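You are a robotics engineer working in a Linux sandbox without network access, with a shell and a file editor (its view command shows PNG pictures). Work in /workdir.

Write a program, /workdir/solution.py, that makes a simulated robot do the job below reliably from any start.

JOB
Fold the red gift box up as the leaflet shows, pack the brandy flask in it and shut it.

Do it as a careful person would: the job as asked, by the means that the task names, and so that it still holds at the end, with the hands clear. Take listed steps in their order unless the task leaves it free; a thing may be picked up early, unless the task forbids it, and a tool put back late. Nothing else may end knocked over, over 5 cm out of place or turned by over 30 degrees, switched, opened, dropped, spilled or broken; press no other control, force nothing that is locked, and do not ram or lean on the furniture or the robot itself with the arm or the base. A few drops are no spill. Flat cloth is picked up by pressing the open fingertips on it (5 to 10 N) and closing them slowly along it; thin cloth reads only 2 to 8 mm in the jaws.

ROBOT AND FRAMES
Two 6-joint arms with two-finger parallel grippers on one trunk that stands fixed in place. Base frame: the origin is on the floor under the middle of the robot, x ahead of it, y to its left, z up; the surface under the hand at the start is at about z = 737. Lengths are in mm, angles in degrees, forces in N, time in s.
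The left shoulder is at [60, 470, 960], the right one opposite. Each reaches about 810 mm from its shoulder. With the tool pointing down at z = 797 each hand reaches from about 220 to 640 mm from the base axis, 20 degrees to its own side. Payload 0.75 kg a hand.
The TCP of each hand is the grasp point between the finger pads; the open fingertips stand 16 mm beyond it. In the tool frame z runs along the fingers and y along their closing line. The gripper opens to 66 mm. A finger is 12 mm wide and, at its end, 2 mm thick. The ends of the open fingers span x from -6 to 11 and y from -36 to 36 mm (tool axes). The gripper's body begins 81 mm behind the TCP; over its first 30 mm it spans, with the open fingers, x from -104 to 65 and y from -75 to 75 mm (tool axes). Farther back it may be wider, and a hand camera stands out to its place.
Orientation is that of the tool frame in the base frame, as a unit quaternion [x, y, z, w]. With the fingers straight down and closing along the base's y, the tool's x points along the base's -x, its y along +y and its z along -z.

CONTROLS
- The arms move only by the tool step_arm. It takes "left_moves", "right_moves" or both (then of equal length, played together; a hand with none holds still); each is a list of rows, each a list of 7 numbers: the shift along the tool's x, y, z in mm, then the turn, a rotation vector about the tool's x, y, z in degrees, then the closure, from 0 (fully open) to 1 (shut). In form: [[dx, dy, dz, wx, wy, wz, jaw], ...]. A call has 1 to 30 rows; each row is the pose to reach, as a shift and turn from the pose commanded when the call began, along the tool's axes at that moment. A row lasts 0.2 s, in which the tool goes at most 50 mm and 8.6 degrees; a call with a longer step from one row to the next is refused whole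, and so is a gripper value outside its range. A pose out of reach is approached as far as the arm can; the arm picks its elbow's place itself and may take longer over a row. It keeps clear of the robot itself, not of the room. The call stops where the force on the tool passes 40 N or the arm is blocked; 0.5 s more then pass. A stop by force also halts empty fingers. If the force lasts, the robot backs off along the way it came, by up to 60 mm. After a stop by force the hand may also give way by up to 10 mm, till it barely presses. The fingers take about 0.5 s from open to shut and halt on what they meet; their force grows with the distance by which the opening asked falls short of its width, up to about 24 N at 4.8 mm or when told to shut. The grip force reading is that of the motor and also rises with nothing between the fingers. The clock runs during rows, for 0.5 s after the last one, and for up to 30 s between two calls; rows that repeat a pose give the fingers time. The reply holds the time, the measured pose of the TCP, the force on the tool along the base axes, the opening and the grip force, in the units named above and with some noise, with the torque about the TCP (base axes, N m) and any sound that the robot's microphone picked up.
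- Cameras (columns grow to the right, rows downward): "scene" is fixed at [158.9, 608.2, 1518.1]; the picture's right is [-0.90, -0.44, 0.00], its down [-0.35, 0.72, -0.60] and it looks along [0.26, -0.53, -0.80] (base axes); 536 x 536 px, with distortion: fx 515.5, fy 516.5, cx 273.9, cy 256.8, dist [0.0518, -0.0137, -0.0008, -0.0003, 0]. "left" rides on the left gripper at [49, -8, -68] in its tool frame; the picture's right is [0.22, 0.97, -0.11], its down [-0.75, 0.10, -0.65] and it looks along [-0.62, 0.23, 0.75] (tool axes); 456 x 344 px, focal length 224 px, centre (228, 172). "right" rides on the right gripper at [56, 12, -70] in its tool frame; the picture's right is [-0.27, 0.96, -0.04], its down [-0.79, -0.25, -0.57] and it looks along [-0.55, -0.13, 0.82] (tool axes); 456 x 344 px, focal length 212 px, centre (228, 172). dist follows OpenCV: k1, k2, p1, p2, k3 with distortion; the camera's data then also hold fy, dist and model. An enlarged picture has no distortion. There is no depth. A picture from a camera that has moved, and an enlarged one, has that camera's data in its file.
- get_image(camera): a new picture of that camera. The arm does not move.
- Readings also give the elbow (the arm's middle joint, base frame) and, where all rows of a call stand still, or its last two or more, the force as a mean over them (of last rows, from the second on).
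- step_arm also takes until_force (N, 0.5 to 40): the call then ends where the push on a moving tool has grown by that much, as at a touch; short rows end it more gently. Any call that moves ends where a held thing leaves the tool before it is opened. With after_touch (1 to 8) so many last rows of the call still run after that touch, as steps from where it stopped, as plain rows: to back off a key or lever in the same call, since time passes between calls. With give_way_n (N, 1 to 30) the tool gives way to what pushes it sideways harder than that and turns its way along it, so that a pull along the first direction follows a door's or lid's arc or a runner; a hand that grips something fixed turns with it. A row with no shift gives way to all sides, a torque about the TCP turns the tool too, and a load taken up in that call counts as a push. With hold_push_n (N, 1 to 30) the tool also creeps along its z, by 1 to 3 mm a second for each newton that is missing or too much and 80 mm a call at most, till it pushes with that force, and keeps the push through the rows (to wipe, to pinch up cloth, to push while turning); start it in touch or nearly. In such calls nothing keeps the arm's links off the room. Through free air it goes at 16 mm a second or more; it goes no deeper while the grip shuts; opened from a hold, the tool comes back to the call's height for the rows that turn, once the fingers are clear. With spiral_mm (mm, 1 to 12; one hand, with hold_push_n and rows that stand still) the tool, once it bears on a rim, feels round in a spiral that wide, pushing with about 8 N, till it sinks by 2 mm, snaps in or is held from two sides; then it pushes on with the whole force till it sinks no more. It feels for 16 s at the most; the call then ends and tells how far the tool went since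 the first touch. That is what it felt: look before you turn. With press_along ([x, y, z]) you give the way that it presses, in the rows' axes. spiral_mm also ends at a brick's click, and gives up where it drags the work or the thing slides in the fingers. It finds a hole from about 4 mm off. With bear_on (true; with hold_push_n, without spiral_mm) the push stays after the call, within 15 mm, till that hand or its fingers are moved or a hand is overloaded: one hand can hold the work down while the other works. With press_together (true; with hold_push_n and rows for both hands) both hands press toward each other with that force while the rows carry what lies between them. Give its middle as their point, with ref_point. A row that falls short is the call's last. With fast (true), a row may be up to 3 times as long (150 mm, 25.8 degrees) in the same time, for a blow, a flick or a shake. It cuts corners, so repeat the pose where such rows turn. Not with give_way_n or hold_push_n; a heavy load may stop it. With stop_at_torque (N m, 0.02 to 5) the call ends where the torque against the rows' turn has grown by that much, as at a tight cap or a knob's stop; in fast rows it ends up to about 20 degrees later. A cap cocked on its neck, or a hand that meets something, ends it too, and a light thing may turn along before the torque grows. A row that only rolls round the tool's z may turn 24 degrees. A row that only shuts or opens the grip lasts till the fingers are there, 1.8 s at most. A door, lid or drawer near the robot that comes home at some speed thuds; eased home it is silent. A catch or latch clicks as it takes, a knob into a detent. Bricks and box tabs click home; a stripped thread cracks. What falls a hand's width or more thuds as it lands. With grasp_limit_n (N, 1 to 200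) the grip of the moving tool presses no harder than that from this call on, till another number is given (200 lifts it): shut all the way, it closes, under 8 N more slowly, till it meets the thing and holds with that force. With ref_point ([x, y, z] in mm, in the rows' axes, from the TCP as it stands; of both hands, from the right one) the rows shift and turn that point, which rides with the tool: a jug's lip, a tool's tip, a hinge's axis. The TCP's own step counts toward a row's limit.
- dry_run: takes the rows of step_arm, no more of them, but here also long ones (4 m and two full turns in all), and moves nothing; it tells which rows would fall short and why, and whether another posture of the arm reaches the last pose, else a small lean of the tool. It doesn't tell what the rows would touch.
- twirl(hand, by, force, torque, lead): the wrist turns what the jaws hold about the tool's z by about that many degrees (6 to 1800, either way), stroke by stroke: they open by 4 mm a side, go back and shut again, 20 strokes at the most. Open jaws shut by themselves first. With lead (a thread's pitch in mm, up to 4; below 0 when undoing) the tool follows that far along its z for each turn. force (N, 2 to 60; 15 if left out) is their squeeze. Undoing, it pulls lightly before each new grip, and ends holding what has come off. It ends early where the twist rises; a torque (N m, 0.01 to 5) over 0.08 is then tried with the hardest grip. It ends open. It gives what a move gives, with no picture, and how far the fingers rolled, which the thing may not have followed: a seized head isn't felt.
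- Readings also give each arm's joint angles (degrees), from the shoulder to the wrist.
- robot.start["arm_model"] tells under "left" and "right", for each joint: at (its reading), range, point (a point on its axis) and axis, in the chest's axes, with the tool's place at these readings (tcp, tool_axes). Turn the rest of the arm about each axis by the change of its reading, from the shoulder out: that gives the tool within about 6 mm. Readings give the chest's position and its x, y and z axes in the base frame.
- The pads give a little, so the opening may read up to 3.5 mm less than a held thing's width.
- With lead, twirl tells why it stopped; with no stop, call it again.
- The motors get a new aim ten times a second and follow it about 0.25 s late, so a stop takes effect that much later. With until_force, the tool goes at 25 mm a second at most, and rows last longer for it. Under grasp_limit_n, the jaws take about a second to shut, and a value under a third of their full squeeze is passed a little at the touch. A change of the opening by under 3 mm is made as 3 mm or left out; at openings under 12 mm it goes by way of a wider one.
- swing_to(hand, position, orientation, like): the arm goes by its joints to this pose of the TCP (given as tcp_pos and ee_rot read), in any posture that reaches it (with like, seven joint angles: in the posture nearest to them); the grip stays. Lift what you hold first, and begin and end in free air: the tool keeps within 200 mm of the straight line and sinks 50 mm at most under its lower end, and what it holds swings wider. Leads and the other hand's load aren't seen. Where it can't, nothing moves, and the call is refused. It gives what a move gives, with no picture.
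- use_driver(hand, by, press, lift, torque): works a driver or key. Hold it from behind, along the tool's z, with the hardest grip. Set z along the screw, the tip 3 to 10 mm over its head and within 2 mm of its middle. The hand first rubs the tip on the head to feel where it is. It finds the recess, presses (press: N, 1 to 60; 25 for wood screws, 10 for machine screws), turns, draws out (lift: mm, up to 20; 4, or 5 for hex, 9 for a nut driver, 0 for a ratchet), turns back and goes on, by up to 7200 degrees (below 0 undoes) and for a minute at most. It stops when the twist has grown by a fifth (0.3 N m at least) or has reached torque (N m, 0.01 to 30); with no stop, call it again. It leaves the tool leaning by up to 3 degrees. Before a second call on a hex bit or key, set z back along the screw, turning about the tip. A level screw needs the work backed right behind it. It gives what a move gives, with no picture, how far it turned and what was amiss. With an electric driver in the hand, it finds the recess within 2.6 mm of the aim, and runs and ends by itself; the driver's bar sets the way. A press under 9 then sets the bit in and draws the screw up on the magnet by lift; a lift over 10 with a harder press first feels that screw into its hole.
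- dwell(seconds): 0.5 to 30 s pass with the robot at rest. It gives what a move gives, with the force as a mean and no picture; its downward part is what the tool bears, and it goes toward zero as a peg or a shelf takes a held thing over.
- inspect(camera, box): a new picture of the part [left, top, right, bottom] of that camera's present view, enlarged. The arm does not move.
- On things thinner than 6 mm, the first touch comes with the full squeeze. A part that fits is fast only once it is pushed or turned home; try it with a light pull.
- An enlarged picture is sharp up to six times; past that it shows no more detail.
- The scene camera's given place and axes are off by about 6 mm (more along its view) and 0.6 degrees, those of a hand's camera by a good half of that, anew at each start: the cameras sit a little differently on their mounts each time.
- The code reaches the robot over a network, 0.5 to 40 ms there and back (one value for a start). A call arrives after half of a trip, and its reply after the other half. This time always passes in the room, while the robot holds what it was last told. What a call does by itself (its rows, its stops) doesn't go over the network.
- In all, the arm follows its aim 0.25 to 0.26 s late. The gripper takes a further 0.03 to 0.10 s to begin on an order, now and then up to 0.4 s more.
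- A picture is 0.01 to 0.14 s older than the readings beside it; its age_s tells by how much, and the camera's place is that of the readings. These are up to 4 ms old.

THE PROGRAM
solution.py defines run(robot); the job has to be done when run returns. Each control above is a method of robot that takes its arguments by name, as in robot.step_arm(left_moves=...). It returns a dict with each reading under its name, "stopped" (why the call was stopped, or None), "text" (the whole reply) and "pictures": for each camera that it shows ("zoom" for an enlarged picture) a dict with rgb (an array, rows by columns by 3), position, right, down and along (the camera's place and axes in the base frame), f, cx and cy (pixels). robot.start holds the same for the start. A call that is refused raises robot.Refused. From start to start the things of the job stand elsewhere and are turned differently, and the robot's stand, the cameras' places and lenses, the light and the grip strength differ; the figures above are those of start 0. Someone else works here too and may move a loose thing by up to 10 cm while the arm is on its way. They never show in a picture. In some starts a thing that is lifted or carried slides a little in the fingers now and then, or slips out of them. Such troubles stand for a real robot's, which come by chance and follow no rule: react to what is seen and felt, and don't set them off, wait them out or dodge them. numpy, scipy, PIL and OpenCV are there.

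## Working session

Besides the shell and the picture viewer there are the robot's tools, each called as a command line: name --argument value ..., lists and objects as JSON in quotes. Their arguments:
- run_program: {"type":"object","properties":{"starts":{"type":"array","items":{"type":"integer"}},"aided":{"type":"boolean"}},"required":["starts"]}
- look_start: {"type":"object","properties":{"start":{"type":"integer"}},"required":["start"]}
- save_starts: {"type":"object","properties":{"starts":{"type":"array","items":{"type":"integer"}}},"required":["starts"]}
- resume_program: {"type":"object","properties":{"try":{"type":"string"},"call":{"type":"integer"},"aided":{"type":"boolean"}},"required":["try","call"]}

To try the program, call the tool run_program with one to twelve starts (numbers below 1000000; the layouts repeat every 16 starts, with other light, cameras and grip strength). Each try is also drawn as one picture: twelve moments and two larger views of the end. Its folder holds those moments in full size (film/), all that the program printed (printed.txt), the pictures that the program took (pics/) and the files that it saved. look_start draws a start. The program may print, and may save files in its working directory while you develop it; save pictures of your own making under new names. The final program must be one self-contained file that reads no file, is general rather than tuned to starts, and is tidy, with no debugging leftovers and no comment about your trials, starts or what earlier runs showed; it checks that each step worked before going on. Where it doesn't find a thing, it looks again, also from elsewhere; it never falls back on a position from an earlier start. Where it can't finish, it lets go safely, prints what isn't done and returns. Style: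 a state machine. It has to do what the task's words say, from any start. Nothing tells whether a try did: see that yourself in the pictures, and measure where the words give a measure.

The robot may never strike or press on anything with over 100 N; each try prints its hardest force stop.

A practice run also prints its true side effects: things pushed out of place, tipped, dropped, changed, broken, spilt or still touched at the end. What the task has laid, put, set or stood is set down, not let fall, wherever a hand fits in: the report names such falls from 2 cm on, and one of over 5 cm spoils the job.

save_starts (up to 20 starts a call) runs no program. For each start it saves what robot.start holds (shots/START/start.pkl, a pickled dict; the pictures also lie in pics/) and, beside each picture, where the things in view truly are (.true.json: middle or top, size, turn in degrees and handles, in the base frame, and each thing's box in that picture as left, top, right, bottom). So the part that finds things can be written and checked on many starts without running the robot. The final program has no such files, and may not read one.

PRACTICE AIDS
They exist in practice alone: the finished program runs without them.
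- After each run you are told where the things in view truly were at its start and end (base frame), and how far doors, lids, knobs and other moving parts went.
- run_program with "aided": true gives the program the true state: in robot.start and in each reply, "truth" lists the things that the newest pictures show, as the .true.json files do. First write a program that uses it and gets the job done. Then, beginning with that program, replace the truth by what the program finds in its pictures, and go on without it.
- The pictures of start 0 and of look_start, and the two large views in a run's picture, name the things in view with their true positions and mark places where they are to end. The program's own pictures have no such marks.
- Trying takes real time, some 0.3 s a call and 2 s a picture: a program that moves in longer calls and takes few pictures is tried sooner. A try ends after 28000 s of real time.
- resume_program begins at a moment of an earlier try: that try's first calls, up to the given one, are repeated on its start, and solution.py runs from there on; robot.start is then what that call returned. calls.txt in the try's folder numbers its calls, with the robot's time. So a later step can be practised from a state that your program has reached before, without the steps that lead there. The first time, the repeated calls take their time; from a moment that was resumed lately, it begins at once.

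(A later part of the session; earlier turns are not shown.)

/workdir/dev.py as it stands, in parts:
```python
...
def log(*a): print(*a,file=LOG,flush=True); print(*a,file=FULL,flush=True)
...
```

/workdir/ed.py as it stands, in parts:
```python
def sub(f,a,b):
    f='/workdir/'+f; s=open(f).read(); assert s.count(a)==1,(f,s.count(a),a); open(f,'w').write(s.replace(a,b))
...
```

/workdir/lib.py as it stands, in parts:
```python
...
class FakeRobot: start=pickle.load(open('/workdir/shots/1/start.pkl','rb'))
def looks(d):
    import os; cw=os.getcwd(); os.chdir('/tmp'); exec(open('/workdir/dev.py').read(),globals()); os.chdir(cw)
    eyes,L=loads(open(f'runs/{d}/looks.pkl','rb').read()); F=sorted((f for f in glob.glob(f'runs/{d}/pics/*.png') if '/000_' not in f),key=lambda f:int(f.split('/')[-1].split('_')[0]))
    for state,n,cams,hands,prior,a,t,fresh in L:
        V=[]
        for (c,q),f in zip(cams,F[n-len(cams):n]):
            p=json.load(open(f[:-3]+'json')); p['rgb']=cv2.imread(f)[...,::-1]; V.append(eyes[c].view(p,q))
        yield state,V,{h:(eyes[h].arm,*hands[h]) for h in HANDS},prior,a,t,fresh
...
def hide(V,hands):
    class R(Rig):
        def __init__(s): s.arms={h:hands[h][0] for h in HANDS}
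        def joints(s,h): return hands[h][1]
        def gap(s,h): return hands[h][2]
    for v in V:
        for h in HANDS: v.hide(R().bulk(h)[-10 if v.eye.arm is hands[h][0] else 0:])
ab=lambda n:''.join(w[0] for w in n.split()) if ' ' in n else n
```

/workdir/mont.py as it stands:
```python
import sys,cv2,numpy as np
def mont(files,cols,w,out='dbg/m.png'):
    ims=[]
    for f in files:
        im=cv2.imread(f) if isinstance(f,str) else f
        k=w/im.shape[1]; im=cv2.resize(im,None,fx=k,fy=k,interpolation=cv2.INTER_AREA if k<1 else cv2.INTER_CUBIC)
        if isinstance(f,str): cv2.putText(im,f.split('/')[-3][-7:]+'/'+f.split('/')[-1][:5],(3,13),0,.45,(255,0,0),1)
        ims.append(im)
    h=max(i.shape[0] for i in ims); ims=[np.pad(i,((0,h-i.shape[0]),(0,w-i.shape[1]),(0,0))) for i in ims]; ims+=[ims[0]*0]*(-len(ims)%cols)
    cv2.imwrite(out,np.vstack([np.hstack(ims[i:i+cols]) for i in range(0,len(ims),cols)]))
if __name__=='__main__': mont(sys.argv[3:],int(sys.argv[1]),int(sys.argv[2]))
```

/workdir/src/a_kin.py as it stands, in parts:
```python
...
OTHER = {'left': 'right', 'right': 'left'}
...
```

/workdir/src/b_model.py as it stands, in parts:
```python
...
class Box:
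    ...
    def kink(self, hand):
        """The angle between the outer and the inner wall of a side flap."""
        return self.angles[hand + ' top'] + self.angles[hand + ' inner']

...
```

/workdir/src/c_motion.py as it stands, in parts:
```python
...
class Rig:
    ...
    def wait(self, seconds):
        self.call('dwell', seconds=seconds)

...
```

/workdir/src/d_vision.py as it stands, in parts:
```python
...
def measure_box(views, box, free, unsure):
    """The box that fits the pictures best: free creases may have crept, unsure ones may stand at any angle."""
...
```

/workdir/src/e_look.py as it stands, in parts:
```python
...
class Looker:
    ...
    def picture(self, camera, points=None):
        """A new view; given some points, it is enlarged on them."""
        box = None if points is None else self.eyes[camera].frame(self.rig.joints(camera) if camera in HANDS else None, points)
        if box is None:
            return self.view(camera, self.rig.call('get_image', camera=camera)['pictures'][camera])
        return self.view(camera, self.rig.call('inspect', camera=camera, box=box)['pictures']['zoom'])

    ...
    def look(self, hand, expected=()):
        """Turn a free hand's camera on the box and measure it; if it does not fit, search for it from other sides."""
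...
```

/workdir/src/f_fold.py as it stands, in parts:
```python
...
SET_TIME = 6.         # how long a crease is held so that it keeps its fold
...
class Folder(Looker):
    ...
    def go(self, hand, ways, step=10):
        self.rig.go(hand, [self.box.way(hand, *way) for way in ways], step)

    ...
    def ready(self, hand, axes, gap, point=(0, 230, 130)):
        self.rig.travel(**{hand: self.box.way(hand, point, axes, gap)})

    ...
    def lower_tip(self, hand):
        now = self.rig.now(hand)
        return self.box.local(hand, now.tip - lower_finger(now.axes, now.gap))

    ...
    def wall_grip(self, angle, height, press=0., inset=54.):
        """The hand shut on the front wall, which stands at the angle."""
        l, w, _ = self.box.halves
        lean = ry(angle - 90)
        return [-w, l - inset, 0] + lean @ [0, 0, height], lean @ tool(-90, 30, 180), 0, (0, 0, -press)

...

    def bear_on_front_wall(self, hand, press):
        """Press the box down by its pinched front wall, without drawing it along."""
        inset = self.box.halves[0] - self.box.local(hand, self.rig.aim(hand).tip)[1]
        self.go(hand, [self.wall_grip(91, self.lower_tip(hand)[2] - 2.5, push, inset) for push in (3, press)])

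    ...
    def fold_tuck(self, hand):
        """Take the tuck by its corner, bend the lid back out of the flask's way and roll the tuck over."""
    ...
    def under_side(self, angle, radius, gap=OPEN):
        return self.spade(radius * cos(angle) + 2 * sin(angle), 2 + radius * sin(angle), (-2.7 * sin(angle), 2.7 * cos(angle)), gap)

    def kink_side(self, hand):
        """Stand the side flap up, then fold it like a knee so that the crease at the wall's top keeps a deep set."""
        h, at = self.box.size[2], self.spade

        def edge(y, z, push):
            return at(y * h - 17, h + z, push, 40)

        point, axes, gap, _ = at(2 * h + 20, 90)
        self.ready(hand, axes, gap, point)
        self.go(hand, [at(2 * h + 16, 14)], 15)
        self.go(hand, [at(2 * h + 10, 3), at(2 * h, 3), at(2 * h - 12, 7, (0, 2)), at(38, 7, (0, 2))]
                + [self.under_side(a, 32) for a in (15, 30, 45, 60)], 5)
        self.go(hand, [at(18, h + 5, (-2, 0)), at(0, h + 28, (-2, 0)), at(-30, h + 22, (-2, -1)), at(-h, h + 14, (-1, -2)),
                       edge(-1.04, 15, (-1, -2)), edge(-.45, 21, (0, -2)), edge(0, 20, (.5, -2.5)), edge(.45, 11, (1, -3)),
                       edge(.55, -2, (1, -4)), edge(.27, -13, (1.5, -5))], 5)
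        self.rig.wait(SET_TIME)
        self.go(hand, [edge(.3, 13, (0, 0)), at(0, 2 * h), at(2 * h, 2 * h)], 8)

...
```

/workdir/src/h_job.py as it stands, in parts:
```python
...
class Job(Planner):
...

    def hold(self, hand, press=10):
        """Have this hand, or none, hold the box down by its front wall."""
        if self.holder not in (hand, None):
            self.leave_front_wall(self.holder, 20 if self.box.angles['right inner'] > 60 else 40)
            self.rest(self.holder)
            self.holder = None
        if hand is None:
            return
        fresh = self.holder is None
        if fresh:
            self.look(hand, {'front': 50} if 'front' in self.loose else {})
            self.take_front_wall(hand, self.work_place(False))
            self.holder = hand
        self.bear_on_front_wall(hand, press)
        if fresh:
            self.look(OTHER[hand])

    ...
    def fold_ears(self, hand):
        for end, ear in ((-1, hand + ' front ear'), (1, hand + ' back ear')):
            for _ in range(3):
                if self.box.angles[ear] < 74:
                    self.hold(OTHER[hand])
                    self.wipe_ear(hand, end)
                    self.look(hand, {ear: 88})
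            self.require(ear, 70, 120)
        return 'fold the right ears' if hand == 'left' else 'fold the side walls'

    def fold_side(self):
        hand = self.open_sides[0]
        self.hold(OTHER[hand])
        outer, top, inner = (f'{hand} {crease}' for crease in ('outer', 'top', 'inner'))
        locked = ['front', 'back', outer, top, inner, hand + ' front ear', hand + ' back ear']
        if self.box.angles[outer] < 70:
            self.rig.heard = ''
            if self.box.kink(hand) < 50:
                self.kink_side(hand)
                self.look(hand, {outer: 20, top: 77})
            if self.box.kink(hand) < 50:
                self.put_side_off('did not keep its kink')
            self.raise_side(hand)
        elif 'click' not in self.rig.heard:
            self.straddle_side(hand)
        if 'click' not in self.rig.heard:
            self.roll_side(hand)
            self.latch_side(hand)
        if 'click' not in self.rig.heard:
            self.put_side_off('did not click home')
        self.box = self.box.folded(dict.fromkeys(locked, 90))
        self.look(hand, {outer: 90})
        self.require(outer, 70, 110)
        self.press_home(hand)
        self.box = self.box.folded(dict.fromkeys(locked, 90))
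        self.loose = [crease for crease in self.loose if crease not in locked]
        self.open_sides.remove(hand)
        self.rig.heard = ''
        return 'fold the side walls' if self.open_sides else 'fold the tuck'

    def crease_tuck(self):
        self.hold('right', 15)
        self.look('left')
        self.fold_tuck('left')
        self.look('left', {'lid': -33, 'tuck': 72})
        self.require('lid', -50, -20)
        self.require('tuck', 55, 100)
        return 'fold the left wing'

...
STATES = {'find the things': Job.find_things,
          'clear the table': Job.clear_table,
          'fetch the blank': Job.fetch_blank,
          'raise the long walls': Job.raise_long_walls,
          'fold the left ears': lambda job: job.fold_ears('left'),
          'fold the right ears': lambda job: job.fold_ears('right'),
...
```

```bash
cd /workdir && cat src/c_motion.py; cat mk.py; cat dev.py | head -120
```

```text
# ---------------------------------------------------------------- moving

def blend(start, goal, t):
    """The waypoint a share t of the way from one to another."""
    return Way(start.tip + (goal.tip - start.tip) * t, start.axes @ turn(turn_between(start.axes, goal.axes) * t),
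               start.gap + (goal.gap - start.gap) * t, start.push + (goal.push - start.push) * t)


class Arm:
    """One arm: the errors of its joint readings and the state of its soft servos."""

    def __init__(self, hand):
        self.hand = hand
        self.offsets = np.zeros(6)
        self.shift = np.zeros(3)
        self.target = None
        self.commanded = None
        self.heading = np.zeros(6)
        self.trim = np.zeros(6)
        self.push = np.zeros(3)
        self.gap = OPEN
        self.loaded = False
        self.adrift = False

    def pose(self, q):
        """Where the fingertips truly are at these joint readings."""
        tcp, axes = forward(self.hand, q + self.offsets)
        return tcp + axes @ TCP_TO_TIP + self.shift, axes

    def solve(self, tip, axes):
        q = inverse(self.hand, tip - axes @ TCP_TO_TIP - self.shift, axes)
        if q is None or (q - self.offsets < JOINT_MIN).any() or (q - self.offsets > JOINT_MAX).any():
            raise Trouble(f'the {self.hand} hand cannot reach {np.round(tip)}')
        return q - self.offsets

    def ease(self, *ways):
        """How far a run of poses keeps from the arm's limits and the robot's frame; below zero it is to be avoided."""
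        margins, joints = [], []
        for way in ways:
            q = inverse(self.hand, way.tip - way.axes @ TCP_TO_TIP - self.shift, way.axes)
            if q is None or (q - self.offsets < JOINT_MIN + 2).any() or (q - self.offsets > JOINT_MAX - 1).any():
                return -100.
            stretch = norm(way.tip - way.axes[:, 2] * (WRIST_TO_TCP + TCP_TO_TIP[2]) - shoulder(self.hand))
            joints.append(q - self.offsets)
            margins += [*(joints[-1] - JOINT_MIN - 5), *(JOINT_MAX - joints[-1] - 3), (540 - stretch) / 3,
                        beam_distance(hand_points(*way[:3])) - 12]
        return min(margins) if np.abs(np.diff(joints, axis=0)).max(initial=0) < 150 else -100.

    def lead(self, previous, q, push):
        """The command that brings the joints to q and pushes, despite sag and friction."""
        self.heading = np.clip(self.heading + (q - previous) / .12, -1, 1)
        load = np.degrees(jacobian(self.hand, q + self.offsets).T @ push / 1000 / SERVO_STIFFNESS)
        return q - sag(self.hand, q) + SERVO_FRICTION * self.heading + self.trim + load


class Rig:
    """Moves both arms along waypoints."""

    def __init__(self, robot):
        self.robot = robot
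        self.reading = robot.start
        self.arms = {hand: Arm(hand) for hand in HANDS}
        self.heard = ''

    def call(self, name, **arguments):
        try:
            reply = getattr(self.robot, name)(**arguments)
        except self.robot.Refused as refusal:
            raise Trouble(f'{name} was refused: {refusal}') from refusal
        self.reading = {**self.reading, **reply}
        self.heard += reply.get('text', '')
        return reply

    def joints(self, hand):
        return read_joints(hand, self.reading)

    def gap(self, hand):
        return self.reading[hand + '_finger_gap']

    def now(self, hand):
        return Way(*self.arms[hand].pose(self.joints(hand)), self.gap(hand))

    def aim(self, hand):
        arm = self.arms[hand]
        return Way(*arm.pose(arm.target), arm.gap, arm.push)

    def bulk(self, hand):
        """Clouds of points whose hulls enclose the arm; the last ten are the fingers."""
        joints = chain(hand, self.joints(hand) + self.arms[hand].offsets)[2][1:4, None] + 30 * BLOCK_GRID
        return [np.vstack(joints[:2]), np.vstack(joints[1:]), *hand_points(*self.now(hand)[:3]).reshape(-1, len(BLOCK_GRID), 3)]

    def wait(self, seconds):
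        self.call('dwell', seconds=seconds)

    def swing(self, hand, q):
        """Go by the joints; afterwards the commanded pose is known exactly."""
        tcp, axes = forward(hand, q)
        self.call('swing_to', hand=hand, position=tcp.tolist(),
                  orientation=Rotation.from_matrix(axes).as_quat().tolist(),
                  like=np.insert(q * joint_signs(hand), 2, 0).tolist())
        arm = self.arms[hand]
        arm.commanded, arm.target, arm.push, arm.adrift = q, self.joints(hand), np.zeros(3), False

    def play(self, paths):
        """Run equally long lists of (joints, gap, push), one for each moving hand."""
        commands = {hand: [] for hand in paths}
        previous = {hand: self.joints(hand) for hand in paths}
        last = {hand: self.arms[hand].commanded for hand in paths}
        for steps in zip(*paths.values()):
            goals, parts = {}, 1
            for hand, (q, gap, push) in zip(paths, steps):
                goals[hand] = self.arms[hand].lead(previous[hand], q, push), gap
                previous[hand] = q
                a, b = forward(hand, last[hand]), forward(hand, goals[hand][0])
                parts = max(parts, 1 + int(max(norm(a[0] - b[0]) / 45, norm(turn_between(a[1], b[1])) / 7.8)))
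            for hand, (goal, gap) in goals.items():
                commands[hand] += [(q, gap) for q in np.linspace(last[hand], goal, parts + 1)[1:]]
                last[hand] = goal
        self.send(commands)
        for hand, path in paths.items():
            self.arms[hand].target, _, self.arms[hand].push = path[-1]

    def send(self, commands):
        """Send lists of (joints, gap) in as many calls as it takes."""
        while any(commands.values()):
            done = self.step({hand: rows[:30] for hand, rows in commands.items()})
            commands = {hand: rows[done:] for hand, rows in commands.items()}

    def step(self, commands):
        """Make one call and tell how many rows it got through."""
        moves = {}
        for hand, rows in commands.items():
            start, start_axes = forward(hand, self.arms[hand].commanded)
            moves[hand + '_moves'] = []
            for q, gap in rows:
                tcp, axes = forward(hand, q)
                row = np.r_[(tcp - start) @ start_axes, turn_between(start_axes, axes), np.clip(1 - gap / OPEN, 0, 1)]
                moves[hand + '_moves'].append(row.tolist())
        reply = self.call('step_arm', **moves)
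        early = re.search(r'(?:stopped in|out of reach.*?) row (\d+)', f"{reply['stopped']} {reply['text']}")
        done = min(int(early[1]), len(rows)) if early else len(rows)
        for hand, rows in commands.items():
            self.arms[hand].commanded, self.arms[hand].gap = rows[done - 1]
        if reply['stopped']:
            self.recover(reply['stopped'], any(self.arms[hand].loaded for hand in commands))
        elif early:
            self.give_up('a pose was out of reach', commands)
        return done

    def give_up(self, reason, hands):
        for hand in hands:
            arm = self.arms[hand]
            arm.target, arm.push, arm.adrift = self.joints(hand), np.zeros(3), True
        raise Trouble(reason)

    def recover(self, stop, loaded):
        """A stop leaves both arms commanded to stay where they are; a flap sliding off the fingers is no reason for one."""
        wanted = {hand: arm.commanded for hand, arm in self.arms.items()}
        for hand, arm in self.arms.items():
            arm.commanded, arm.adrift = self.joints(hand) - sag(hand, self.joints(hand)), True
        if loaded or 'left the tool' not in stop:
            self.give_up(stop, HANDS)
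        self.send({hand: [(q, arm.gap) for q in np.linspace(arm.commanded, wanted[hand], 5)[1:]]
                   for hand, arm in self.arms.items()})

    def move(self, step, **ways):
        """Go straight from waypoint to waypoint, at most `step` mm a row; the hands keep in time."""
        paths = {hand: [] for hand in ways}
        here = {hand: self.aim(hand) for hand in ways}
        for goals in zip(*ways.values()):
            goals = dict(zip(ways, goals))
            turns = {hand: turn_between(here[hand].axes, goals[hand].axes) for hand in ways}
            rows = 1 + int(max(max(norm(goal.tip - here[hand].tip) / step, norm(turns[hand]) / 6,
                                   norm(goal.push - here[hand].push) / 2) for hand, goal in goals.items()) - 1e-6)
            for hand, goal in goals.items():
                for t in np.arange(1, rows + 1) / rows:
                    way = blend(here[hand], goal, t)
                    paths[hand].append((self.arms[hand].solve(way.tip, way.axes), way.gap, way.push))
            here = goals
        self.play(paths)

    def go(self, hand, ways, step=10):
        self.move(step, **{hand: ways})

    def grip(self, hand, *gaps):
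        """Work the fingers with the arm at rest."""
        self.send({hand: [(self.arms[hand].commanded, gap) for gap in gaps]})

    def travel(self, **goals):
        """Go through free air, evenly in the joints."""
        for hand in goals:
            if self.arms[hand].adrift:
                self.swing(hand, self.arms[hand].commanded)
        ends = {hand: self.arms[hand].solve(goal.tip, goal.axes) for hand, goal in goals.items()}
        rows = 2 + int(max(np.max(np.abs(q - self.arms[hand].target) / [4, 4, 4, 7, 7, 7]) for hand, q in ends.items()))
        self.unsettle(*goals)
        self.play({hand: [(q, goals[hand].gap, np.zeros(3)) for q in np.linspace(self.arms[hand].target, end, rows)[1:]]
                   for hand, end in ends.items()})

    def unsettle(self, *hands):
        """Drop the corrections of the last settling, which hold only for its pose and push."""
        for hand in hands:
            self.arms[hand].trim = np.zeros(6)

    def settle(self, *hands):
        """Take out what is left between the targets and the readings."""
        arms = {hand: self.arms[hand] for hand in hands}
        for attempt in range(3):
            if all(norm(self.now(hand).tip - self.aim(hand).tip) < 1.2 for hand in hands):
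                break
            for hand, arm in arms.items():
                arm.trim = np.clip(arm.trim + .7 * (attempt > 0) * (arm.target - self.joints(hand)), -1.5, 1.5)
            self.play({hand: [(arm.target, arm.gap, arm.push)] for hand, arm in arms.items()})

"""python mk.py -> final build;  python mk.py dev [truth] [stop=STATE] [RUN_startN:CALL]"""
import sys,glob,base64
s=''.join(open(f).read() for f in sorted(glob.glob('src/*.py'))); A=sys.argv[1:]
if A:
    r=None; stop='-'; mt=3
    for a in A:
        if a.startswith('stop='): stop=a[5:]
        elif a.startswith('max='): mt=int(a[4:])
        elif ':' in a: d,n=a.split(':'); r=base64.b64encode(open(f'runs/{d}/mark_{n}.pkl','rb').read()).decode()
    s+=open('dev.py').read()+open('exp.py').read()+f'MAXT={mt}\nRESUME={r!r}\nSTOP={stop!r}\nUSE_TRUTH={"truth" in A}\n'
open('solution.py','w').write(s.rstrip()+'\n')


# ---- development hooks
import pickle, base64, traceback, sys, copy, zlib, io
np.set_printoptions(precision=0,suppress=True,linewidth=200)
LOG=open('log.txt','w'); FULL=open('full.txt','w')
def log(*a): print(*a,file=LOG,flush=True); print(*a,file=FULL,flush=True)
TRUTH={'front wall':'front','back wall':'back','lid':'lid','tuck flap':'tuck'}
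for _h in HANDS: TRUTH.update({f'{_h} {a}':f'{_h} {b}' for a,b in (('front ear','front ear'),('back ear','back ear'),('lid wing','wing'),('outer wall','outer'),('wall top','top'),('inner wall','inner'))})
ab=lambda n:''.join(w[0] for w in n.split()) if ' ' in n else n
class _U(pickle.Unpickler):
    def persistent_load(s,n): return globals()[n]
class _P(pickle.Pickler):
    def persistent_id(s,o): return o.__name__ if isinstance(o,type) and o.__name__ in('Box','Arm','Eye','View','Place','Way','Grip','Rig') else None
def dumps(o): f=io.BytesIO(); _P(f).dump(o); return zlib.compress(f.getvalue())
def loads(b): return _U(io.BytesIO(zlib.decompress(b))).load()
class Counting:
    def __init__(s,r,n=0): s.r=r; s.n=n; s.start=r.start; s.Refused=r.Refused; s.pics=0
    def __getattr__(s,k):
        def f(**a):
            s.n+=1; rep=getattr(s.r,k)(**a); s.pics+=k in('get_image','inspect')
            ex=[l[:170] for l in rep['text'].split('\n') if l and not l.startswith(('left_','right_','chest','time','left joints','right joints','stops so far'))]
            if ex and k not in('get_image','inspect'): log('  TEXT',s.n,ex)
            return rep
        return f
class Dev(Job):
    shots=[]; looks=[]; gauge=None; known={}
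    def hook(s):
        call=s.rig.call
        def logged(name,**a):
            r=call(name,**a); T,A=s.truth(); s.known={**s.known,**A,**{k:T[k] for k in('','brandy flask') if k in T}}
            if name in('step_arm','dwell') and a.get('seconds',9)>.5:
                f=sys._getframe(1)
                while isinstance(f.f_locals.get('self'),Rig) or f.f_code.co_name in('go','go_both','roll'): f=f.f_back
                if f.f_code.co_name not in('tour','rest','face'): print(s.rig.robot.n,f'{f.f_code.co_name}+{f.f_lineno-f.f_code.co_firstlineno}',s.status(),file=FULL,flush=True)
            return r
        s.rig.call=logged
    def truth(s):
        T={t['name'].replace('red gift box','').strip():t for t in s.rig.reading.get('truth',[])}
        return T,{TRUTH[n]:t['now'] for n,t in T.items() if n in TRUTH}
    def true_place(s,t,yaw=90):
        o,c,d=s.gauge; return (*(o+rz(d)@(t['centre']-c))[:2],float(wrap(t['yaw']+yaw+d)))
    def status(s):
        T,A=s.truth(); b=T.get(''); old=s.__dict__.setdefault('shown',{}); new={n:a for n,a in A.items() if abs(a-old.get(n,0))>2.5}; old.update(new)
        d=f"{np.array(s.true_place(b))-[*s.box.origin[:2],s.box.yaw]} t{b['tilt']}" if b and s.gauge else ''
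        return ' '.join([*(f"{ab(n)}={a:.0f}" for n,a in sorted(new.items())),' '.join(d.replace('.','').split()),
            *[h[0]+" "+",".join(f"{v:.0f}" for v in (s.rig.now(h).tip-s.rig.aim(h).tip)@s.box.side_axes(h))+f" g{s.rig.gap(h):.0f}" for h in HANDS if False],
            *[h[0]+" "+",".join(f"{v:.0f}" for v in s.box.local(h,s.rig.now(h).tip))+f" g{s.rig.gap(h):.0f} F{norm(np.array(s.rig.reading[h+'_ft_force'])):.0f}" for h in HANDS if s.box and s.box.local(h,s.rig.now(h).tip)[2]<215]])
    def survey(s):
        super().survey(); b=s.known.get('')
        if b: s.gauge=(s.box.origin.copy(),np.array(b['centre']),s.box.yaw-b['yaw']-90)
        log('box',s.box.origin,round(s.box.yaw),s.box.size,'flask',s.flask and (s.flask.origin[:2],s.flask.yaw),'leaf',s.leaflet.origin[:2],s.leaflet.yaw,'edge',5*np.argmax(s.table[:,130]>0))
        s.first_views=[]
    def measure(s,views,ex):
        t=s.box.moved(*s.true_place(s.known[''])).folded(ex) if s.gauge and '' in s.known else None
        if t: t.angles.update({k:v for k,v in s.known.items() if k in TRUTH.values() and (k in s.truth()[1] or abs(v-t.angles.get(k,0))<25)})
        s.looks.append((s.state,s.rig.robot.pics,[(n,v.joints) for v in views for n,e in s.eyes.items() if e is v.eye],{h:(s.rig.joints(h),s.rig.gap(h)) for h in HANDS},s.box.folded(ex),(ex,list(s.loose)),copy.deepcopy(t),list(s.truth()[1])))
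        open('looks.pkl','wb').write(dumps((s.eyes,s.looks)))
        b=super().measure(views,ex); g=b and agreement(views,b); n=len(s.looks)-1
        if b is None: log(f'   look{n} NO FIT')
        elif t:
            e=np.r_[b.origin[:2]-t.origin[:2],b.yaw-t.yaw]; bad=[f'{ab(k)}:{b.angles[k]:.0f}/{v:.0f}' for k,v in s.truth()[1].items() if k in s.loose and abs(v-b.angles[k])>(8 if 'inner' in k else 4)]
            (log if bad or np.abs(e).max()>3 else partial(print,file=FULL))(f'   look{n} err',g,e,*bad)
        else: print(f'   look{n}',g,b.origin[:2],round(b.yaw),*[f'{ab(k)}={v:.0f}' for k,v in b.angles.items() if abs(v-s.box.angles[k])>3 or k in ex],file=FULL,flush=True)
        return t if USE_TRUTH else b
    def snap(s,tag):
        v=s.picture('scene',s.box.origin+[0,0,50]+BLOCK_GRID*[110,150,50]); im=cv2.resize(v.rgb[...,::-1],(320,320),interpolation=cv2.INTER_AREA); o=(255*(im/255)**.8).astype('uint8').copy()
        cv2.putText(o,tag,(4,16),0,.5,(255,0,0),2); s.shots.append(o)
        S=s.shots+[o*0]*(-len(s.shots)%5); cv2.imwrite('sheet.png',np.vstack([np.hstack(S[i:i+5]) for i in range(0,len(S),5)]))
    def mark(s):
        d={k:v for k,v in s.__dict__.items() if k!='rig'}
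        open(f'mark_{s.rig.robot.n}.pkl','wb').write(dumps((s.rig.robot.n,d,s.rig.arms))); log(f'#{s.rig.robot.n}',s.state)
def run(robot):
    if RESUME: j=Dev.__new__(Dev); j.rig=Rig(Counting(robot)); j.rig.robot.n,d,j.rig.arms=loads(base64.b64decode(RESUME)); j.__dict__.update(d)
    else: j=Dev(Counting(robot)); j.state=next(iter(STATES))
    j.hook()
    try:
        for _ in range(40):
            j.mark()
            if j.state in(None,STOP) or j.visits[j.state]>=MOST_VISITS or len(TROUBLES)>=MAXT: break
            state=j.state; j.advance()
            if j.box: j.snap(state)
    except Exception: log([l.strip().split(', in ')[-1] for l in traceback.format_exc().split(chr(10)) if ", in " in l][1:],traceback.format_exc().split(chr(10))[-2]); j.snap('error')
TROUBLES=[]
def _wrap(f):
    def g(j):
        try: return f(j)
        except Trouble as t:
            TROUBLES.append(t); log('  TROUBLE',j.rig.robot.n,[l.strip().split(', in ')[-1] for l in traceback.format_exc().split(chr(10)) if ", in " in l][1:5],str(t)[:110]); j.snap('trouble'); raise
    return g
for _k in STATES: STATES[_k]=_wrap(STATES[_k])
```

```bash
cd /workdir && grep -B0 -A28 "fold the right ears" runs/081_start197/full.txt | cut -c1-120 | sed -n 6,26p; cat > t31.py <<'E'
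"""estimates of top / inner after the kink"""
from lib import *
import glob
for p in sorted(sum((glob.glob(f'runs/{r}_start*') for r in sys.argv[1:]),[])):
  d=p[5:]; R=[]
  for i,(state,V,hands,prior,(ex,loose),t,fresh) in enumerate(looks(d)):
    k=[c for c in ex if c.endswith('top')]
    if t is None or not k: continue
    hide(V,hands); b=measure_box(V,prior,loose,ex); h=k[0].split()[0]
    R.append(' '.join(f"{ab(c)}:{b.angles[c]:.0f}/{t.angles[c]:.0f}" for c in (h+' outer',h+' top',h+' inner',h+' back ear','back')))
  print(d,*R,sep=' | ')
E
timeout 500 python t31.py 078 081
```

```text
273 ready+1 [1 1 0] t0 l -64,186,157 g66 F7
274 ready+1 [1 1 0] t0 l -62,167,141 g66 F9
275 take_front_wall+7 [1 1 0] t0 l -62,39,15 g66 F9
276 take_front_wall+8 front=72 [5 0 0] t0 l -54,37,18 g7 F4
277 take_front_wall+11 front=87 [1 1 0] t2 l -51,37,23 g2 F11
278 pinch+1 [1 1 0] t2 l -51,37,23 g2 F10
279 take_front_wall+16 [4 0 0] t2 l -49,37,22 g2 F12
280 bear_on_front_wall+3 front=90 [1 1 0] t0 l -52,37,19 g2 F13
   look11 err [145   1] [-0. -1. -0.]
285 ready+1 [0 1 0] t0 l -52,37,19 g2 F13 r -1,233,129 g0 F8
286 wipe_ear+12 [0 1 0] t0 l -52,37,19 g2 F12 r -78,117,14 g0 F8
287 wipe_ear+13 rfe=129 ro=-0 [0 1 0] t0 l -52,37,19 g2 F13 r -22,69,16 g0 F14
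288 wipe_ear+14 rbe=-1 [0 1 0] t0 l -52,38,19 g2 F13 r -22,68,16 g0 F12
289 wipe_ear+15 rfe=75 [0 1 0] t0 l -52,38,19 g2 F14 r -26,177,86 g0 F11
   look12 err [154   2] [-0. -1. -0.]
294 bear_on_front_wall+3 [ 3 -1 0] t0 l -50,35,19 g2 F16
295 ready+1 [ 3 -1 0] t0 l -50,35,19 g2 F15 r -2,232,129 g0 F6
296 wipe_ear+12 [ 3 -1 0] t0 l -50,35,19 g2 F16 r 86,115,16 g0 F9
297 wipe_ear+13 rbe=143 [ 3 -1 0] t0 l -49,35,19 g2 F17 r 34,61,21 g0 F9
298 wipe_ear+14 [ 3 -1 0] t0 l -49,35,19 g2 F16 r 34,62,21 g0 F11
299 wipe_ear+15 rbe=84 [ 3 -1 0] t0 l -49,35,19 g2 F16 r 28,175,92 g0 F10
078_start177 | ro:18/17 rt:80/81 ri:11/10 rbe:93/93 back:77/76 | lo:19/16 lt:75/79 li:9/8 lbe:90/88 back:90/88
078_start178 | ro:18/18 rt:78/78 ri:7/8 rbe:90/90 back:75/74 | lo:23/21 lt:70/76 li:12/8 lbe:90/91 back:90/88
078_start179 | ro:18/18 rt:75/76 ri:9/9 rbe:91/90 back:74/74 | lo:20/18 lt:69/77 li:7/2 lbe:90/88 back:90/89
078_start180 | ro:19/18 rt:74/78 ri:10/6 rbe:89/88 back:77/76 | lo:20/17 lt:72/80 li:12/8 lbe:92/90 back:90/88
078_start181 | ro:18/18 rt:79/82 ri:9/6 rbe:90/90 back:75/74 | lo:20/18 lt:76/79 li:9/8 lbe:89/88 back:90/88
078_start182 | ro:19/17 rt:78/79 ri:8/8 rbe:83/81 back:61/63 | lo:18/17 lt:77/82 li:9/5 lbe:89/88 back:76/75
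078_start183 | ro:17/17 rt:77/81 ri:11/6 rbe:83/83 back:64/63 | lo:19/18 lt:72/78 li:14/9 lbe:89/90 back:90/88
078_start185 | ro:19/17 rt:73/75 ri:6/8 rbe:88/87 back:75/74 | lo:21/19 lt:67/74 li:11/5 lbe:91/90 back:90/88
078_start186 | ro:18/18 rt:78/78 ri:7/7 rbe:88/89 back:74/75 | lo:20/19 lt:74/79 li:12/8 lbe:91/90 back:90/88
078_start187 | ro:17/16 rt:76/80 ri:11/9 rbe:78/79 back:64/63 | lo:18/17 lt:72/80 li:12/4 lbe:86/86 back:76/76
078_start189 | ro:18/17 rt:74/76 ri:9/7 rbe:91/90 back:75/74 | lo:23/22 lt:68/75 li:13/7 lbe:90/90 back:90/89
078_start191 | ro:19/17 rt:71/77 ri:14/9 rbe:85/83 back:64/63 | lo:19/16 lt:71/78 li:12/7 lbe:76/74 back:90/89
081_start197 | ro:16/12 rt:62/74 ri:20/10 rbe:87/84 back:76/74 | lo:21/19 lt:74/79 li:11/8 lbe:90/87 back:90/88
081_start199 | ro:17/18 rt:78/81 ri:12/7 rbe:89/89 back:74/74 | lo:19/18 lt:69/67 li:14/18 lbe:88/86 back:90/89
081_start202 | ro:17/18 rt:77/81 ri:12/6 rbe:87/88 back:74/73 | lo:18/17 lt:74/79 li:12/8 lbe:87/87 back:90/88
081_start203 | ro:19/21 rt:80/80 ri:10/7 rbe:90/90 back:75/73 | lo:20/17 lt:72/77 li:11/8 lbe:88/88 back:90/88
081_start207 | ro:21/20 rt:76/78 ri:9/8 rbe:89/88 back:75/74 | lo:17/15 lt:71/76 li:11/8 lbe:88/86 back:90/88
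```

```bash
cd /workdir && for d in runs/07[678]_* runs/081_*; do echo "$(basename $d | sed s/start//) $(grep -m1 '^box' $d/log.txt | sed 's/.*\] -\?[0-9]* \[\([^]]*\)\] flask.*/\1/' | tr -d . | tr -s ' ') $(grep 'wipe_ear+1[23] .*[lr]fe=1[0-9][0-9]' $d/full.txt | sed -E 's/.*(([lr])fe=[0-9]+).*\[([^]]*)\] t[0-9]+.* \2 ([-0-9,]+) g0 (F[0-9]+).*/\1 \4 \5;/' | tr '\n' ' ')"; done | sort -k3,3n | cut -c1-100
```

```text
076_11 194 92 48 lfe=160 -26,68,17 F6; rfe=160 -27,66,17 F2; 
078_187 194 92 48 lfe=162 -26,67,16 F6; rfe=157 -28,67,17 F8; 
081_203 194 93 48 lfe=162 -28,67,17 F6; rfe=157 -27,68,17 F9; 
076_7 185 94 48 lfe=111 -10,80,13 F19; lfe=157 -27,61,17 F4; 
078_183 186 94 48 lfe=110 -10,80,13 F19; lfe=110 -10,84,12 F21; lfe=161 -28,62,16 F3; rfe=158 -27,63
081_199 185 94 48 lfe=159 -27,62,18 F5; rfe=156 -26,63,18 F6; 
076_15 191 98 45 lfe=160 -29,66,17 F9; rfe=129 -19,75,15 F13; rfe=161 -30,65,17 F10; 
077_161 189 98 45 lfe=161 -29,65,17 F7; rfe=158 -29,63,17 F7; 
077_175 191 98 45 lfe=156 -29,67,16 F5; rfe=156 -29,65,17 F9; 
078_177 189 98 45 lfe=154 -28,65,17 F9; rfe=122 -16,76,15 F14; rfe=162 -28,65,17 F7; 
078_191 192 98 45 lfe=159 -30,67,17 F7; rfe=162 -29,65,17 F8; 
081_207 191 98 45 lfe=161 -31,66,20 F7; rfe=163 -29,64,17 F9; 
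077_166 189 99 47 lfe=155 -29,65,18 F6; rfe=158 -29,64,18 F5; 
076_13 184 100 52 lfe=152 -29,62,17 F6; rfe=154 -29,62,17 F7; 
077_173 184 100 52 lfe=157 -29,62,17 F8; rfe=153 -29,62,17 F9; 
078_182 190 100 47 lfe=156 -29,66,18 F5; rfe=159 -29,64,16 F5; 
078_189 184 100 52 lfe=161 -30,62,16 F6; rfe=152 -29,62,17 F8; 
076_5 180 101 45 lfe=159 -31,60,18 F6; rfe=157 -31,60,18 F7; 
078_181 180 101 45 lfe=155 -29,60,16 F9; rfe=126 -20,71,15 F15; rfe=160 -30,59,17 F10; 
081_197 181 101 45 lfe=155 -32,61,17 F4; rfe=129 -22,69,16 F14; 
076_10 178 105 47 lfe=161 -33,60,18 F9; rfe=123 -23,68,15 F11; rfe=155 -34,59,16 F7; 
076_12 180 105 53 lfe=149 -28,61,18 F3; rfe=150 -31,61,18 F9; 
077_172 179 105 53 lfe=150 -30,61,17 F5; rfe=152 -32,61,17 F8; 
078_186 179 105 47 lfe=159 -32,60,17 F9; rfe=111 -18,75,13 F19; rfe=115 -15,79,12 F21; rfe=161 -34,6
081_202 178 105 47 lfe=163 -33,59,17 F8; rfe=114 -19,74,14 F18; rfe=160 -34,60,17 F9; 
076_14 189 106 54 lfe=163 -32,64,18 F7; rfe=152 -30,67,18 F8; 
076_3 176 106 54 lfe=160 -33,59,17 F7; rfe=149 -30,61,18 F9; 
077_160 192 106 51 lfe=159 -33,65,18 F4; rfe=160 -33,66,17 F8; 
077_168 187 106 51 lfe=154 -32,64,17 F6; rfe=153 -32,65,18 F10; 
077_170 180 106 48 
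077_174 190 106 54 lfe=151 -30,66,19 F5; rfe=161 -33,63,18 F7; 
078_179 176 106 54 lfe=147 -28,60,18 F6; rfe=144 -27,63,19 F9; 
077_163 177 107 54 lfe=159 -33,58,17 F7; rfe=150 -30,60,17 F9; 
076_2 178 110 55 lfe=164 -35,60,17 F7; rfe=156 -34,60,18 F8; 
076_9 178 110 51 lfe=152 -33,59,16 F8; rfe=151 -33,60,18 F8; 
077_162 178 110 54 lfe=156 -35,60,16 F9; rfe=147 -29,62,18 F11; 
078_178 177 110 54 lfe=155 -35,60,17 F9; rfe=142 -27,62,18 F10; 
078_180 195 110 48 lfe=154 -36,69,17 F6; rfe=161 -36,68,17 F8; 
078_185 179 110 52 lfe=159 -34,61,17 F6; rfe=156 -36,60,17 F8; 
076_4 195 111 48 lfe=155 -36,70,17 F9; rfe=156 -35,67,17 F9; 
077_164 195 111 48 lfe=160 -35,68,16 F5; rfe=157 -36,66,18 F8; 
```

```bash
cd /workdir
cat > e.py <<'E'
from ed import *
sub('f_fold',"edge(-1.04, 15, (-1, -2)), edge(-.45, 21, (0, -2)), edge(0, 20, (.5, -2.5)), edge(.45, 11, (1, -3)),","edge(-1.04, 15, (-1, -2)), edge(-.45, 25, (0, -2)), edge(.05, 26, (.5, -2)), edge(.45, 15, (1, -3)),")
sub('f_fold','''    def bear_on_front_wall(self, hand, press):''','''    def bear_on_front_wall(self, hand, press, angle):''')
sub('f_fold',"self.wall_grip(91, self.lower_tip(hand)[2] - 2.5, push, inset)","self.wall_grip(angle, self.lower_tip(hand)[2] - 2.5, push, inset)")
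sub('h_job',"def hold(self, hand, press=10):","def hold(self, hand, press=10, angle=91):")
sub('h_job',"self.bear_on_front_wall(hand, press)","self.bear_on_front_wall(hand, press, angle)")
sub('h_job','''                if self.box.angles[ear] < 74:
                    self.hold(OTHER[hand])''','''                if self.box.angles[ear] < 79:
                    self.hold(OTHER[hand], angle=86)''')
sub('h_job','''            if self.box.kink(hand) < 50:
                self.kink_side(hand)
                self.look(hand, {outer: 20, top: 77})
''','''            for _ in range(3):
                if self.box.angles[top] < 56:
                    self.kink_side(hand)
                    self.look(hand, {outer: 20, top: 77})
''')
sub('h_job','''        self.fold_tuck('left')
        self.look('left', {'lid': -33, 'tuck': 72})
''','''        if self.box.angles['tuck'] < 55 or self.box.angles['lid'] > -20:
            self.fold_tuck('left')
            self.look('left', {'lid': -33, 'tuck': 72})
''')
E
cat ed.py; python e.py; ls runs/077_start161/mark*; sed -n '/^#2[5-7][0-9]/,/^29[0-9]/p' runs/077_start161/full.txt | cut -c1-110 | head -30
```

```text
def sub(f,a,b):
    f='/workdir/'+f; s=open(f).read(); assert s.count(a)==1,(f,s.count(a),a); open(f,'w').write(s.replace(a,b))
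def swap(f,start,end,b):
    f='/workdir/'+f; s=open(f).read(); assert s.count(start)==1,(f,s.count(start),start); i=s.index(start); j=s.index(end,i+1) if end else len(s); open(f,'w').write(s[:i]+b+s[j:])
runs/077_start161/mark_0.pkl
runs/077_start161/mark_109.pkl
runs/077_start161/mark_110.pkl
runs/077_start161/mark_151.pkl
runs/077_start161/mark_195.pkl
runs/077_start161/mark_232.pkl
runs/077_start161/mark_272.pkl
runs/077_start161/mark_328.pkl
runs/077_start161/mark_378.pkl
runs/077_start161/mark_446.pkl
runs/077_start161/mark_488.pkl
runs/077_start161/mark_525.pkl
runs/077_start161/mark_539.pkl
runs/077_start161/mark_572.pkl
runs/077_start161/mark_607.pkl
runs/077_start161/mark_608.pkl
runs/077_start161/mark_666.pkl
runs/077_start161/mark_711.pkl
runs/077_start161/mark_91.pkl
#272 fold the side walls
273 hold+14 [-0 -1 0] t0 l -50,38,18 g2 F12
274 ready+1 [-0 -1 0] t0 l -50,38,18 g2 F13 r -16,186,117 g66 F7
275 kink_side+9 [-0 -1 0] t0 l -50,38,18 g2 F12 r -18,182,42 g66 F6
276 kink_side+10 ro=58 [1 0 0] t0 l -49,39,18 g2 F13 r -15,94,57 g66 F9
277 kink_side+12 rbe=82 ri=24 ro=75 rt=70 [-0 0 0] t0 l -49,39,18 g2 F13 r -17,35,77 g40 F9
278 kink_side+12 back=69 rbe=69 ri=70 ro=46 rt=46 [1 0 0] t0 l -49,39,18 g2 F14 r -17,63,74 g37 F31
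279 kink_side+15 rbe=73 [1 0 0] t0 l -49,39,18 g2 F13 r -18,62,74 g37 F26
280 kink_side+16 rbe=68 ri=39 ro=38 rt=42 [1 0 0] t0 l -49,39,18 g2 F14 r -15,165,117 g66 F9
281 ready+1 [1 0 0] t0 l -49,39,18 g2 F12 r -17,174,105 g39 F4
282 raise_side+7 [1 0 0] t0 l -49,39,18 g2 F13 r -17,173,33 g39 F7
283 raise_side+8 back=74 rbe=124 ri=21 ro=64 rt=88 [1 0 0] t0 l -49,39,18 g2 F13 r -17,115,34 g40 F17
284 raise_side+10 rbe=94 ri=38 ro=91 rt=45 [1 0 0] t0 l -49,39,18 g2 F13 r -19,85,50 g39 F8
285 roll_side+3 ri=41 rt=50 [1 0 0] t0 l -49,39,18 g2 F13 r -15,76,45 g42 F7
286 roll_side+4 rbe=89 ri=90 ro=88 rt=58 [1 0 0] t0 l -49,39,18 g2 F13 r -6,81,12 g37 F8
287 latch_side+7 back=79 rfe=90 ri=121 ro=90 [3 2 1] t0 l -48,40,18 g2 F15 r -2,88,11 g8 F10
288 latch_side+8 [2 1 0] t1 l -49,40,18 g2 F14 r -5,89,12 g8 F7
289 latch_side+12 ri=117 rt=63 [2 0 0] t0 l -48,39,18 g2 F14 r -6,89,12 g8 F6
290 latch_side+13 [1 0 0] t0 l -48,39,17 g2 F14 r -6,90,12 g8 F5Traceback (most recent call last):
  File "/workdir/e.py", line 2, in <module>
    sub('f_fold',"edge(-1.04, 15, (-1, -2)), edge(-.45, 21, (0, -2)), edge(0, 20, (.5, -2.5)), edge(.45, 11, (1, -3)),","edge(-1.04, 15, (-1, -2)), edge(-.45, 25, (0, -2)), edge(.05, 26, (.5, -2)), edge(.45, 15, (1, -3)),")
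    ~~~^^^^^^^^^^^^^^^^^^^^^^^^^^^^^^^^^^^^^^^^^^^^^^^^^^^^^^^^^^^^^^^^^^^^^^^^^^^^^^^^^^^^^^^^^^^^^^^^^^^^^^^^^^^^^^^^^^^^^^^^^^^^^^^^^^^^^^^^^^^^^^^^^^^^^^^^^^^^^^^^^^^^^^^^^^^^^^^^^^^^^^^^^^^^^^^^^^^^^^^^^^^^^^^^^^^^^^^^
  File "/workdir/ed.py", line 2, in sub
    f='/workdir/'+f; s=open(f).read(); assert s.count(a)==1,(f,s.count(a),a); open(f,'w').write(s.replace(a,b))
                       ~~~~^^^
FileNotFoundError: [Errno 2] No such file or directory: '/workdir/f_fold'
```

```bash
cd /workdir && sed -i "s/sub('f_fold'/sub('src\/f_fold.py'/; s/sub('h_job'/sub('src\/h_job.py'/; s/if self.box.angles\[top\] < 56:/if min(self.box.angles[top], self.box.kink(hand)) < 56:/" e.py && python e.py && diff -r src old/src_080 | grep -c '^<'; cat > exp.py <<'E'
def _exp(j):
    j.hold('left')
    for _ in range(2):
        j.kink_side('right'); j.look('right',{'right outer':20,'right top':77}); log({k:round(v) for k,v in j.box.angles.items() if 'right' in k})
STATES['fold the side walls']=_exp
E
python mk.py dev 077_start161:272
```

```text
14
```

resume_program --try "077_start161" --call 272 --aided true

```text
start 161: the program ran to its end; ended at 697 s after 24 calls; force stops 0; side effects: gift box front is still touched; picture: runs/082_start161/film.png
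truly, at the start (base frame, mm): red gift box middle [386.0, -28.0, 744.0], turned -104.0 degrees; brandy flask middle [417.0, -240.0, 755.0], turned -163.0 degrees; red gift box inside top [390.0, -29.0, 745.0], turned -104.0 degrees; red gift box left front ear middle [345.0, 97.0, 744.0], turned to -0.0 degrees (shut 90.0, open 0.0); red gift box left outer wall middle [414.0, 85.0, 744.0], turned to -0.0 degrees (shut 90.0, open 0.0); red gift box front wall middle [317.0, -11.0, 744.0], turned to 0.0 degrees (shut 90.0, open 0.0); red gift box left wall top middle [420.0, 110.0, 744.0], turned to 0.0 degrees (shut 90.0, open 0.0); red gift box left inner wall middle [426.0, 134.0, 744.0], turned to 0.0 degrees (shut 90.0, open 0.0); red gift box left back ear middle [481.0, 63.0, 744.0], turned to 0.0 degrees (shut 90.0, open 0.0); red gift box right inner wall middle [346.0, -191.0, 744.0], turned to 0.0 degrees (shut 90.0, open 0.0); red gift box back wall middle [456.0, -46.0, 744.0], turned to -0.0 degrees (shut 90.0, open 0.0); red gift box right back ear middle [427.0, -154.0, 744.0], turned to 0.0 degrees (shut 90.0, open 0.0); red gift box right wall top middle [352.0, -167.0, 744.0], turned to 0.0 degrees (shut 90.0, open 0.0); red gift box right lid wing middle [500.0, -158.0, 744.0], turned to 0.0 degrees (shut 90.0, open 0.0); red gift box right outer wall middle [358.0, -142.0, 744.0], turned to -0.0 degrees (shut 90.0, open 0.0); red gift box right front ear middle [291.0, -120.0, 744.0], turned to -0.0 degrees (shut 90.0, open 0.0)
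truly, at the end (base frame, mm): red gift box middle [353.0, 16.0, 744.0], turned -90.0 degrees; brandy flask middle [406.0, -432.0, 755.0], turned -22.0 degrees; red gift box inside top [357.0, 16.0, 745.0], turned -90.0 degrees; red gift box front wall middle [304.0, 17.0, 766.0], turned to 90.0 degrees (shut 90.0, open 0.0); red gift box left front ear middle [326.0, 105.0, 765.0], turned to 94.9 degrees (shut 90.0, open 0.0); red gift box left outer wall middle [354.0, 133.0, 745.0], turned to 2.2 degrees (shut 90.0, open 0.0); red gift box left back ear middle [394.0, 107.0, 772.0], turned to 89.2 degrees (shut 90.0, open 0.0); red gift box left wall top middle [354.0, 159.0, 746.0], turned to 0.8 degrees (shut 90.0, open 0.0); red gift box back wall middle [413.0, 16.0, 764.0], turned to 63.0 degrees (shut 90.0, open 0.0); red gift box left inner wall middle [354.0, 183.0, 750.0], turned to 7.7 degrees (shut 90.0, open 0.0); red gift box right front ear middle [325.0, -73.0, 765.0], turned to 93.1 degrees (shut 90.0, open 0.0); red gift box lid middle [444.0, 16.0, 826.0], turned to 0.1 degrees (shut 90.0, open 0.0); red gift box left lid wing middle [445.0, 114.0, 827.0], turned to 0.0 degrees (shut 90.0, open 0.0); red gift box right back ear middle [393.0, -77.0, 772.0], turned to 85.0 degrees (shut 90.0, open 0.0); red gift box right outer wall middle [352.0, -100.0, 749.0], turned to 13.1 degrees (shut 90.0, open 0.0); red gift box right inner wall middle [352.0, -116.0, 782.0], turned to 9.2 degrees (shut 90.0, open 0.0)
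truly, parts that move: red gift box left front ear turns from 90 (shut) to 0 (open) degrees: -0 at the start, -0.2 to 161.2 on the way, 94.9 at the end; red gift box left outer wall turns from 90 (shut) to 0 (open) degrees: -0 at the start, -3.4 to 14 on the way, 2.2 at the end; red gift box front wall turns from 90 (shut) to 0 (open) degrees: 0 at the start, 0 to 90.1 on the way, 90 at the end; red gift box left wall top turns from 90 (shut) to 0 (open) degrees: 0 at the start, -3.6 to 14.9 on the way, 0.8 at the end; red gift box left inner wall turns from 90 (shut) to 0 (open) degrees: 0 at the start, 0 to 23.8 on the way, 7.7 at the end; red gift box left back ear turns from 90 (shut) to 0 (open) degrees: 0 at the start, -4.9 to 152 on the way, 89.2 at the end; red gift box right inner wall turns from 90 (shut) to 0 (open) degrees: 0 at the start, 0 to 24 on the way, 9.2 at the end; red gift box back wall turns from 90 (shut) to 0 (open) degrees: -0 at the start, -0 to 137.9 on the way, 63 at the end
```

```bash
cd /workdir && cut -c1-170 runs/082_start161/full.txt; grep -o "back=[0-9]*\|^[0-9]* wipe_ear+13" runs/077_start161/full.txt | head -20 | tr '\n' ' '
```

```text
#272 fold the side walls
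273 bear_on_front_wall+3 [-0 -2 0] t0 l -50,37,18 g2 F17
274 ready+1 [-0 -2 0] t0 l -50,37,18 g2 F14 r -15,185,116 g66 F6
275 kink_side+9 [-0 -2 0] t0 l -50,38,18 g2 F14 r -18,181,42 g66 F8
276 kink_side+10 ro=57 [-0 -2 0] t0 l -50,38,18 g2 F15 r -15,94,56 g66 F11
277 kink_side+12 ri=21 ro=75 rt=66 [-0 -2 0] t0 l -50,38,18 g2 F15 r -17,36,83 g40 F8
278 kink_side+12 rfe=98 ro=-0 rt=136 [-0 -2 0] t0 l -50,38,18 g2 F14 r -18,80,44 g40 F7
279 kink_side+15 rbe=88 [-0 -2 0] t0 l -50,38,18 g2 F14 r -18,80,43 g40 F8
280 kink_side+16 rbe=85 rfe=93 ri=9 ro=16 rt=81 [-0 -2 0] t0 l -50,38,18 g2 F14 r -15,166,117 g66 F9
   look0 err [170   5] [ 1.  2. -0.]
{'right front ear': 93, 'right back ear': 86, 'right wing': 2, 'right outer': 18, 'right top': 80, 'right inner': 10}
285 ready+1 [-1 -2 0] t0 l -50,38,18 g2 F15 r -15,186,117 g66 F8
286 kink_side+9 [-1 -2 0] t0 l -50,38,18 g2 F15 r -17,182,41 g66 F7
287 kink_side+10 ro=68 [-1 -2 0] t0 l -50,38,18 g2 F16 r -17,90,58 g66 F9
288 kink_side+12 ro=26 [-1 -2 0] t0 l -50,38,18 g2 F15 r -18,37,79 g40 F11
289 kink_side+12 rfe=122 ri=16 ro=-0 rt=112 [-1 -2 0] t0 l -50,38,18 g2 F13 r -17,69,58 g38 F13
290 kink_side+15 [-1 -2 0] t0 l -50,38,18 g2 F13 r -17,69,57 g38 F13
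291 kink_side+16 rfe=93 ri=9 ro=13 rt=81 [-1 -2 0] t0 l -50,38,18 g2 F15 r -15,165,117 g66 F9
   look1 err [168   6] [ 1.  2. -1.] lfe:99/95
{'right front ear': 93, 'right back ear': 86, 'right wing': 2, 'right outer': 14, 'right top': 79, 'right inner': 11}
#296 None
back=42 back=136 back=73 216 wipe_ear+13 226 wipe_ear+13 256 wipe_ear+13 back=58 266 wipe_ear+13 back=62 back=69 back=74 back=79 back=82 back=79 back=76 back=81 back=88 back=91 
```

```bash
cd /workdir && grep "^#" runs/081_start207/log.txt | sed -n 5,9p; cat > exp.py <<'E'
def _old(self,hand):
        h, at = self.box.size[2], self.spade
        def edge(y, z, push): return at(y * h - 17, h + z, push, 40)
        point, axes, gap, _ = at(2 * h + 20, 90)
        self.ready(hand, axes, gap, point)
        self.go(hand, [at(2 * h + 16, 14)], 15)
        self.go(hand, [at(2 * h + 10, 3), at(2 * h, 3), at(2 * h - 12, 7, (0, 2)), at(38, 7, (0, 2))] + [self.under_side(a, 32) for a in (15, 30, 45, 60)], 5)
        self.go(hand, [at(18, h + 5, (-2, 0)), at(0, h + 28, (-2, 0)), at(-30, h + 22, (-2, -1)), at(-h, h + 14, (-1, -2)),
                       edge(-1.04, 15, (-1, -2)), edge(-.45, 21, (0, -2)), edge(0, 20, (.5, -2.5)), edge(.45, 11, (1, -3)),
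                       edge(.55, -2, (1, -4)), edge(.27, -13, (1.5, -5))], 5)
        self.rig.wait(SET_TIME); self.picture('right'); self.picture('left')
        self.go(hand, [edge(.3, 13, (0, 0)), at(0, 2 * h), at(2 * h, 2 * h)], 8)
def _exp(j):
    show=lambda:log({k:round(v) for k,v in j.box.angles.items() if 'right' in k or k=='back'})
    j.rig.arms['right'].adrift=True; j.look('right',{'right front ear':80,'right back ear':85}); show()
    _old(j,'right'); j.look('right',{'right outer':20,'right top':77}); show()
    for _ in range(2):
      if j.box.angles['right top']<56: j.kink_side('right'); j.look('right',{'right outer':20,'right top':77}); show()
STATES['fold the side walls']=_exp
E
python mk.py dev 081_start207:$(grep -m1 "side walls" runs/081_start207/log.txt | tr -dc 0-9)
```

```text
#159 raise the long walls
#203 fold the left ears
#239 fold the right ears
#280 fold the side walls
#324 fold the side walls
```

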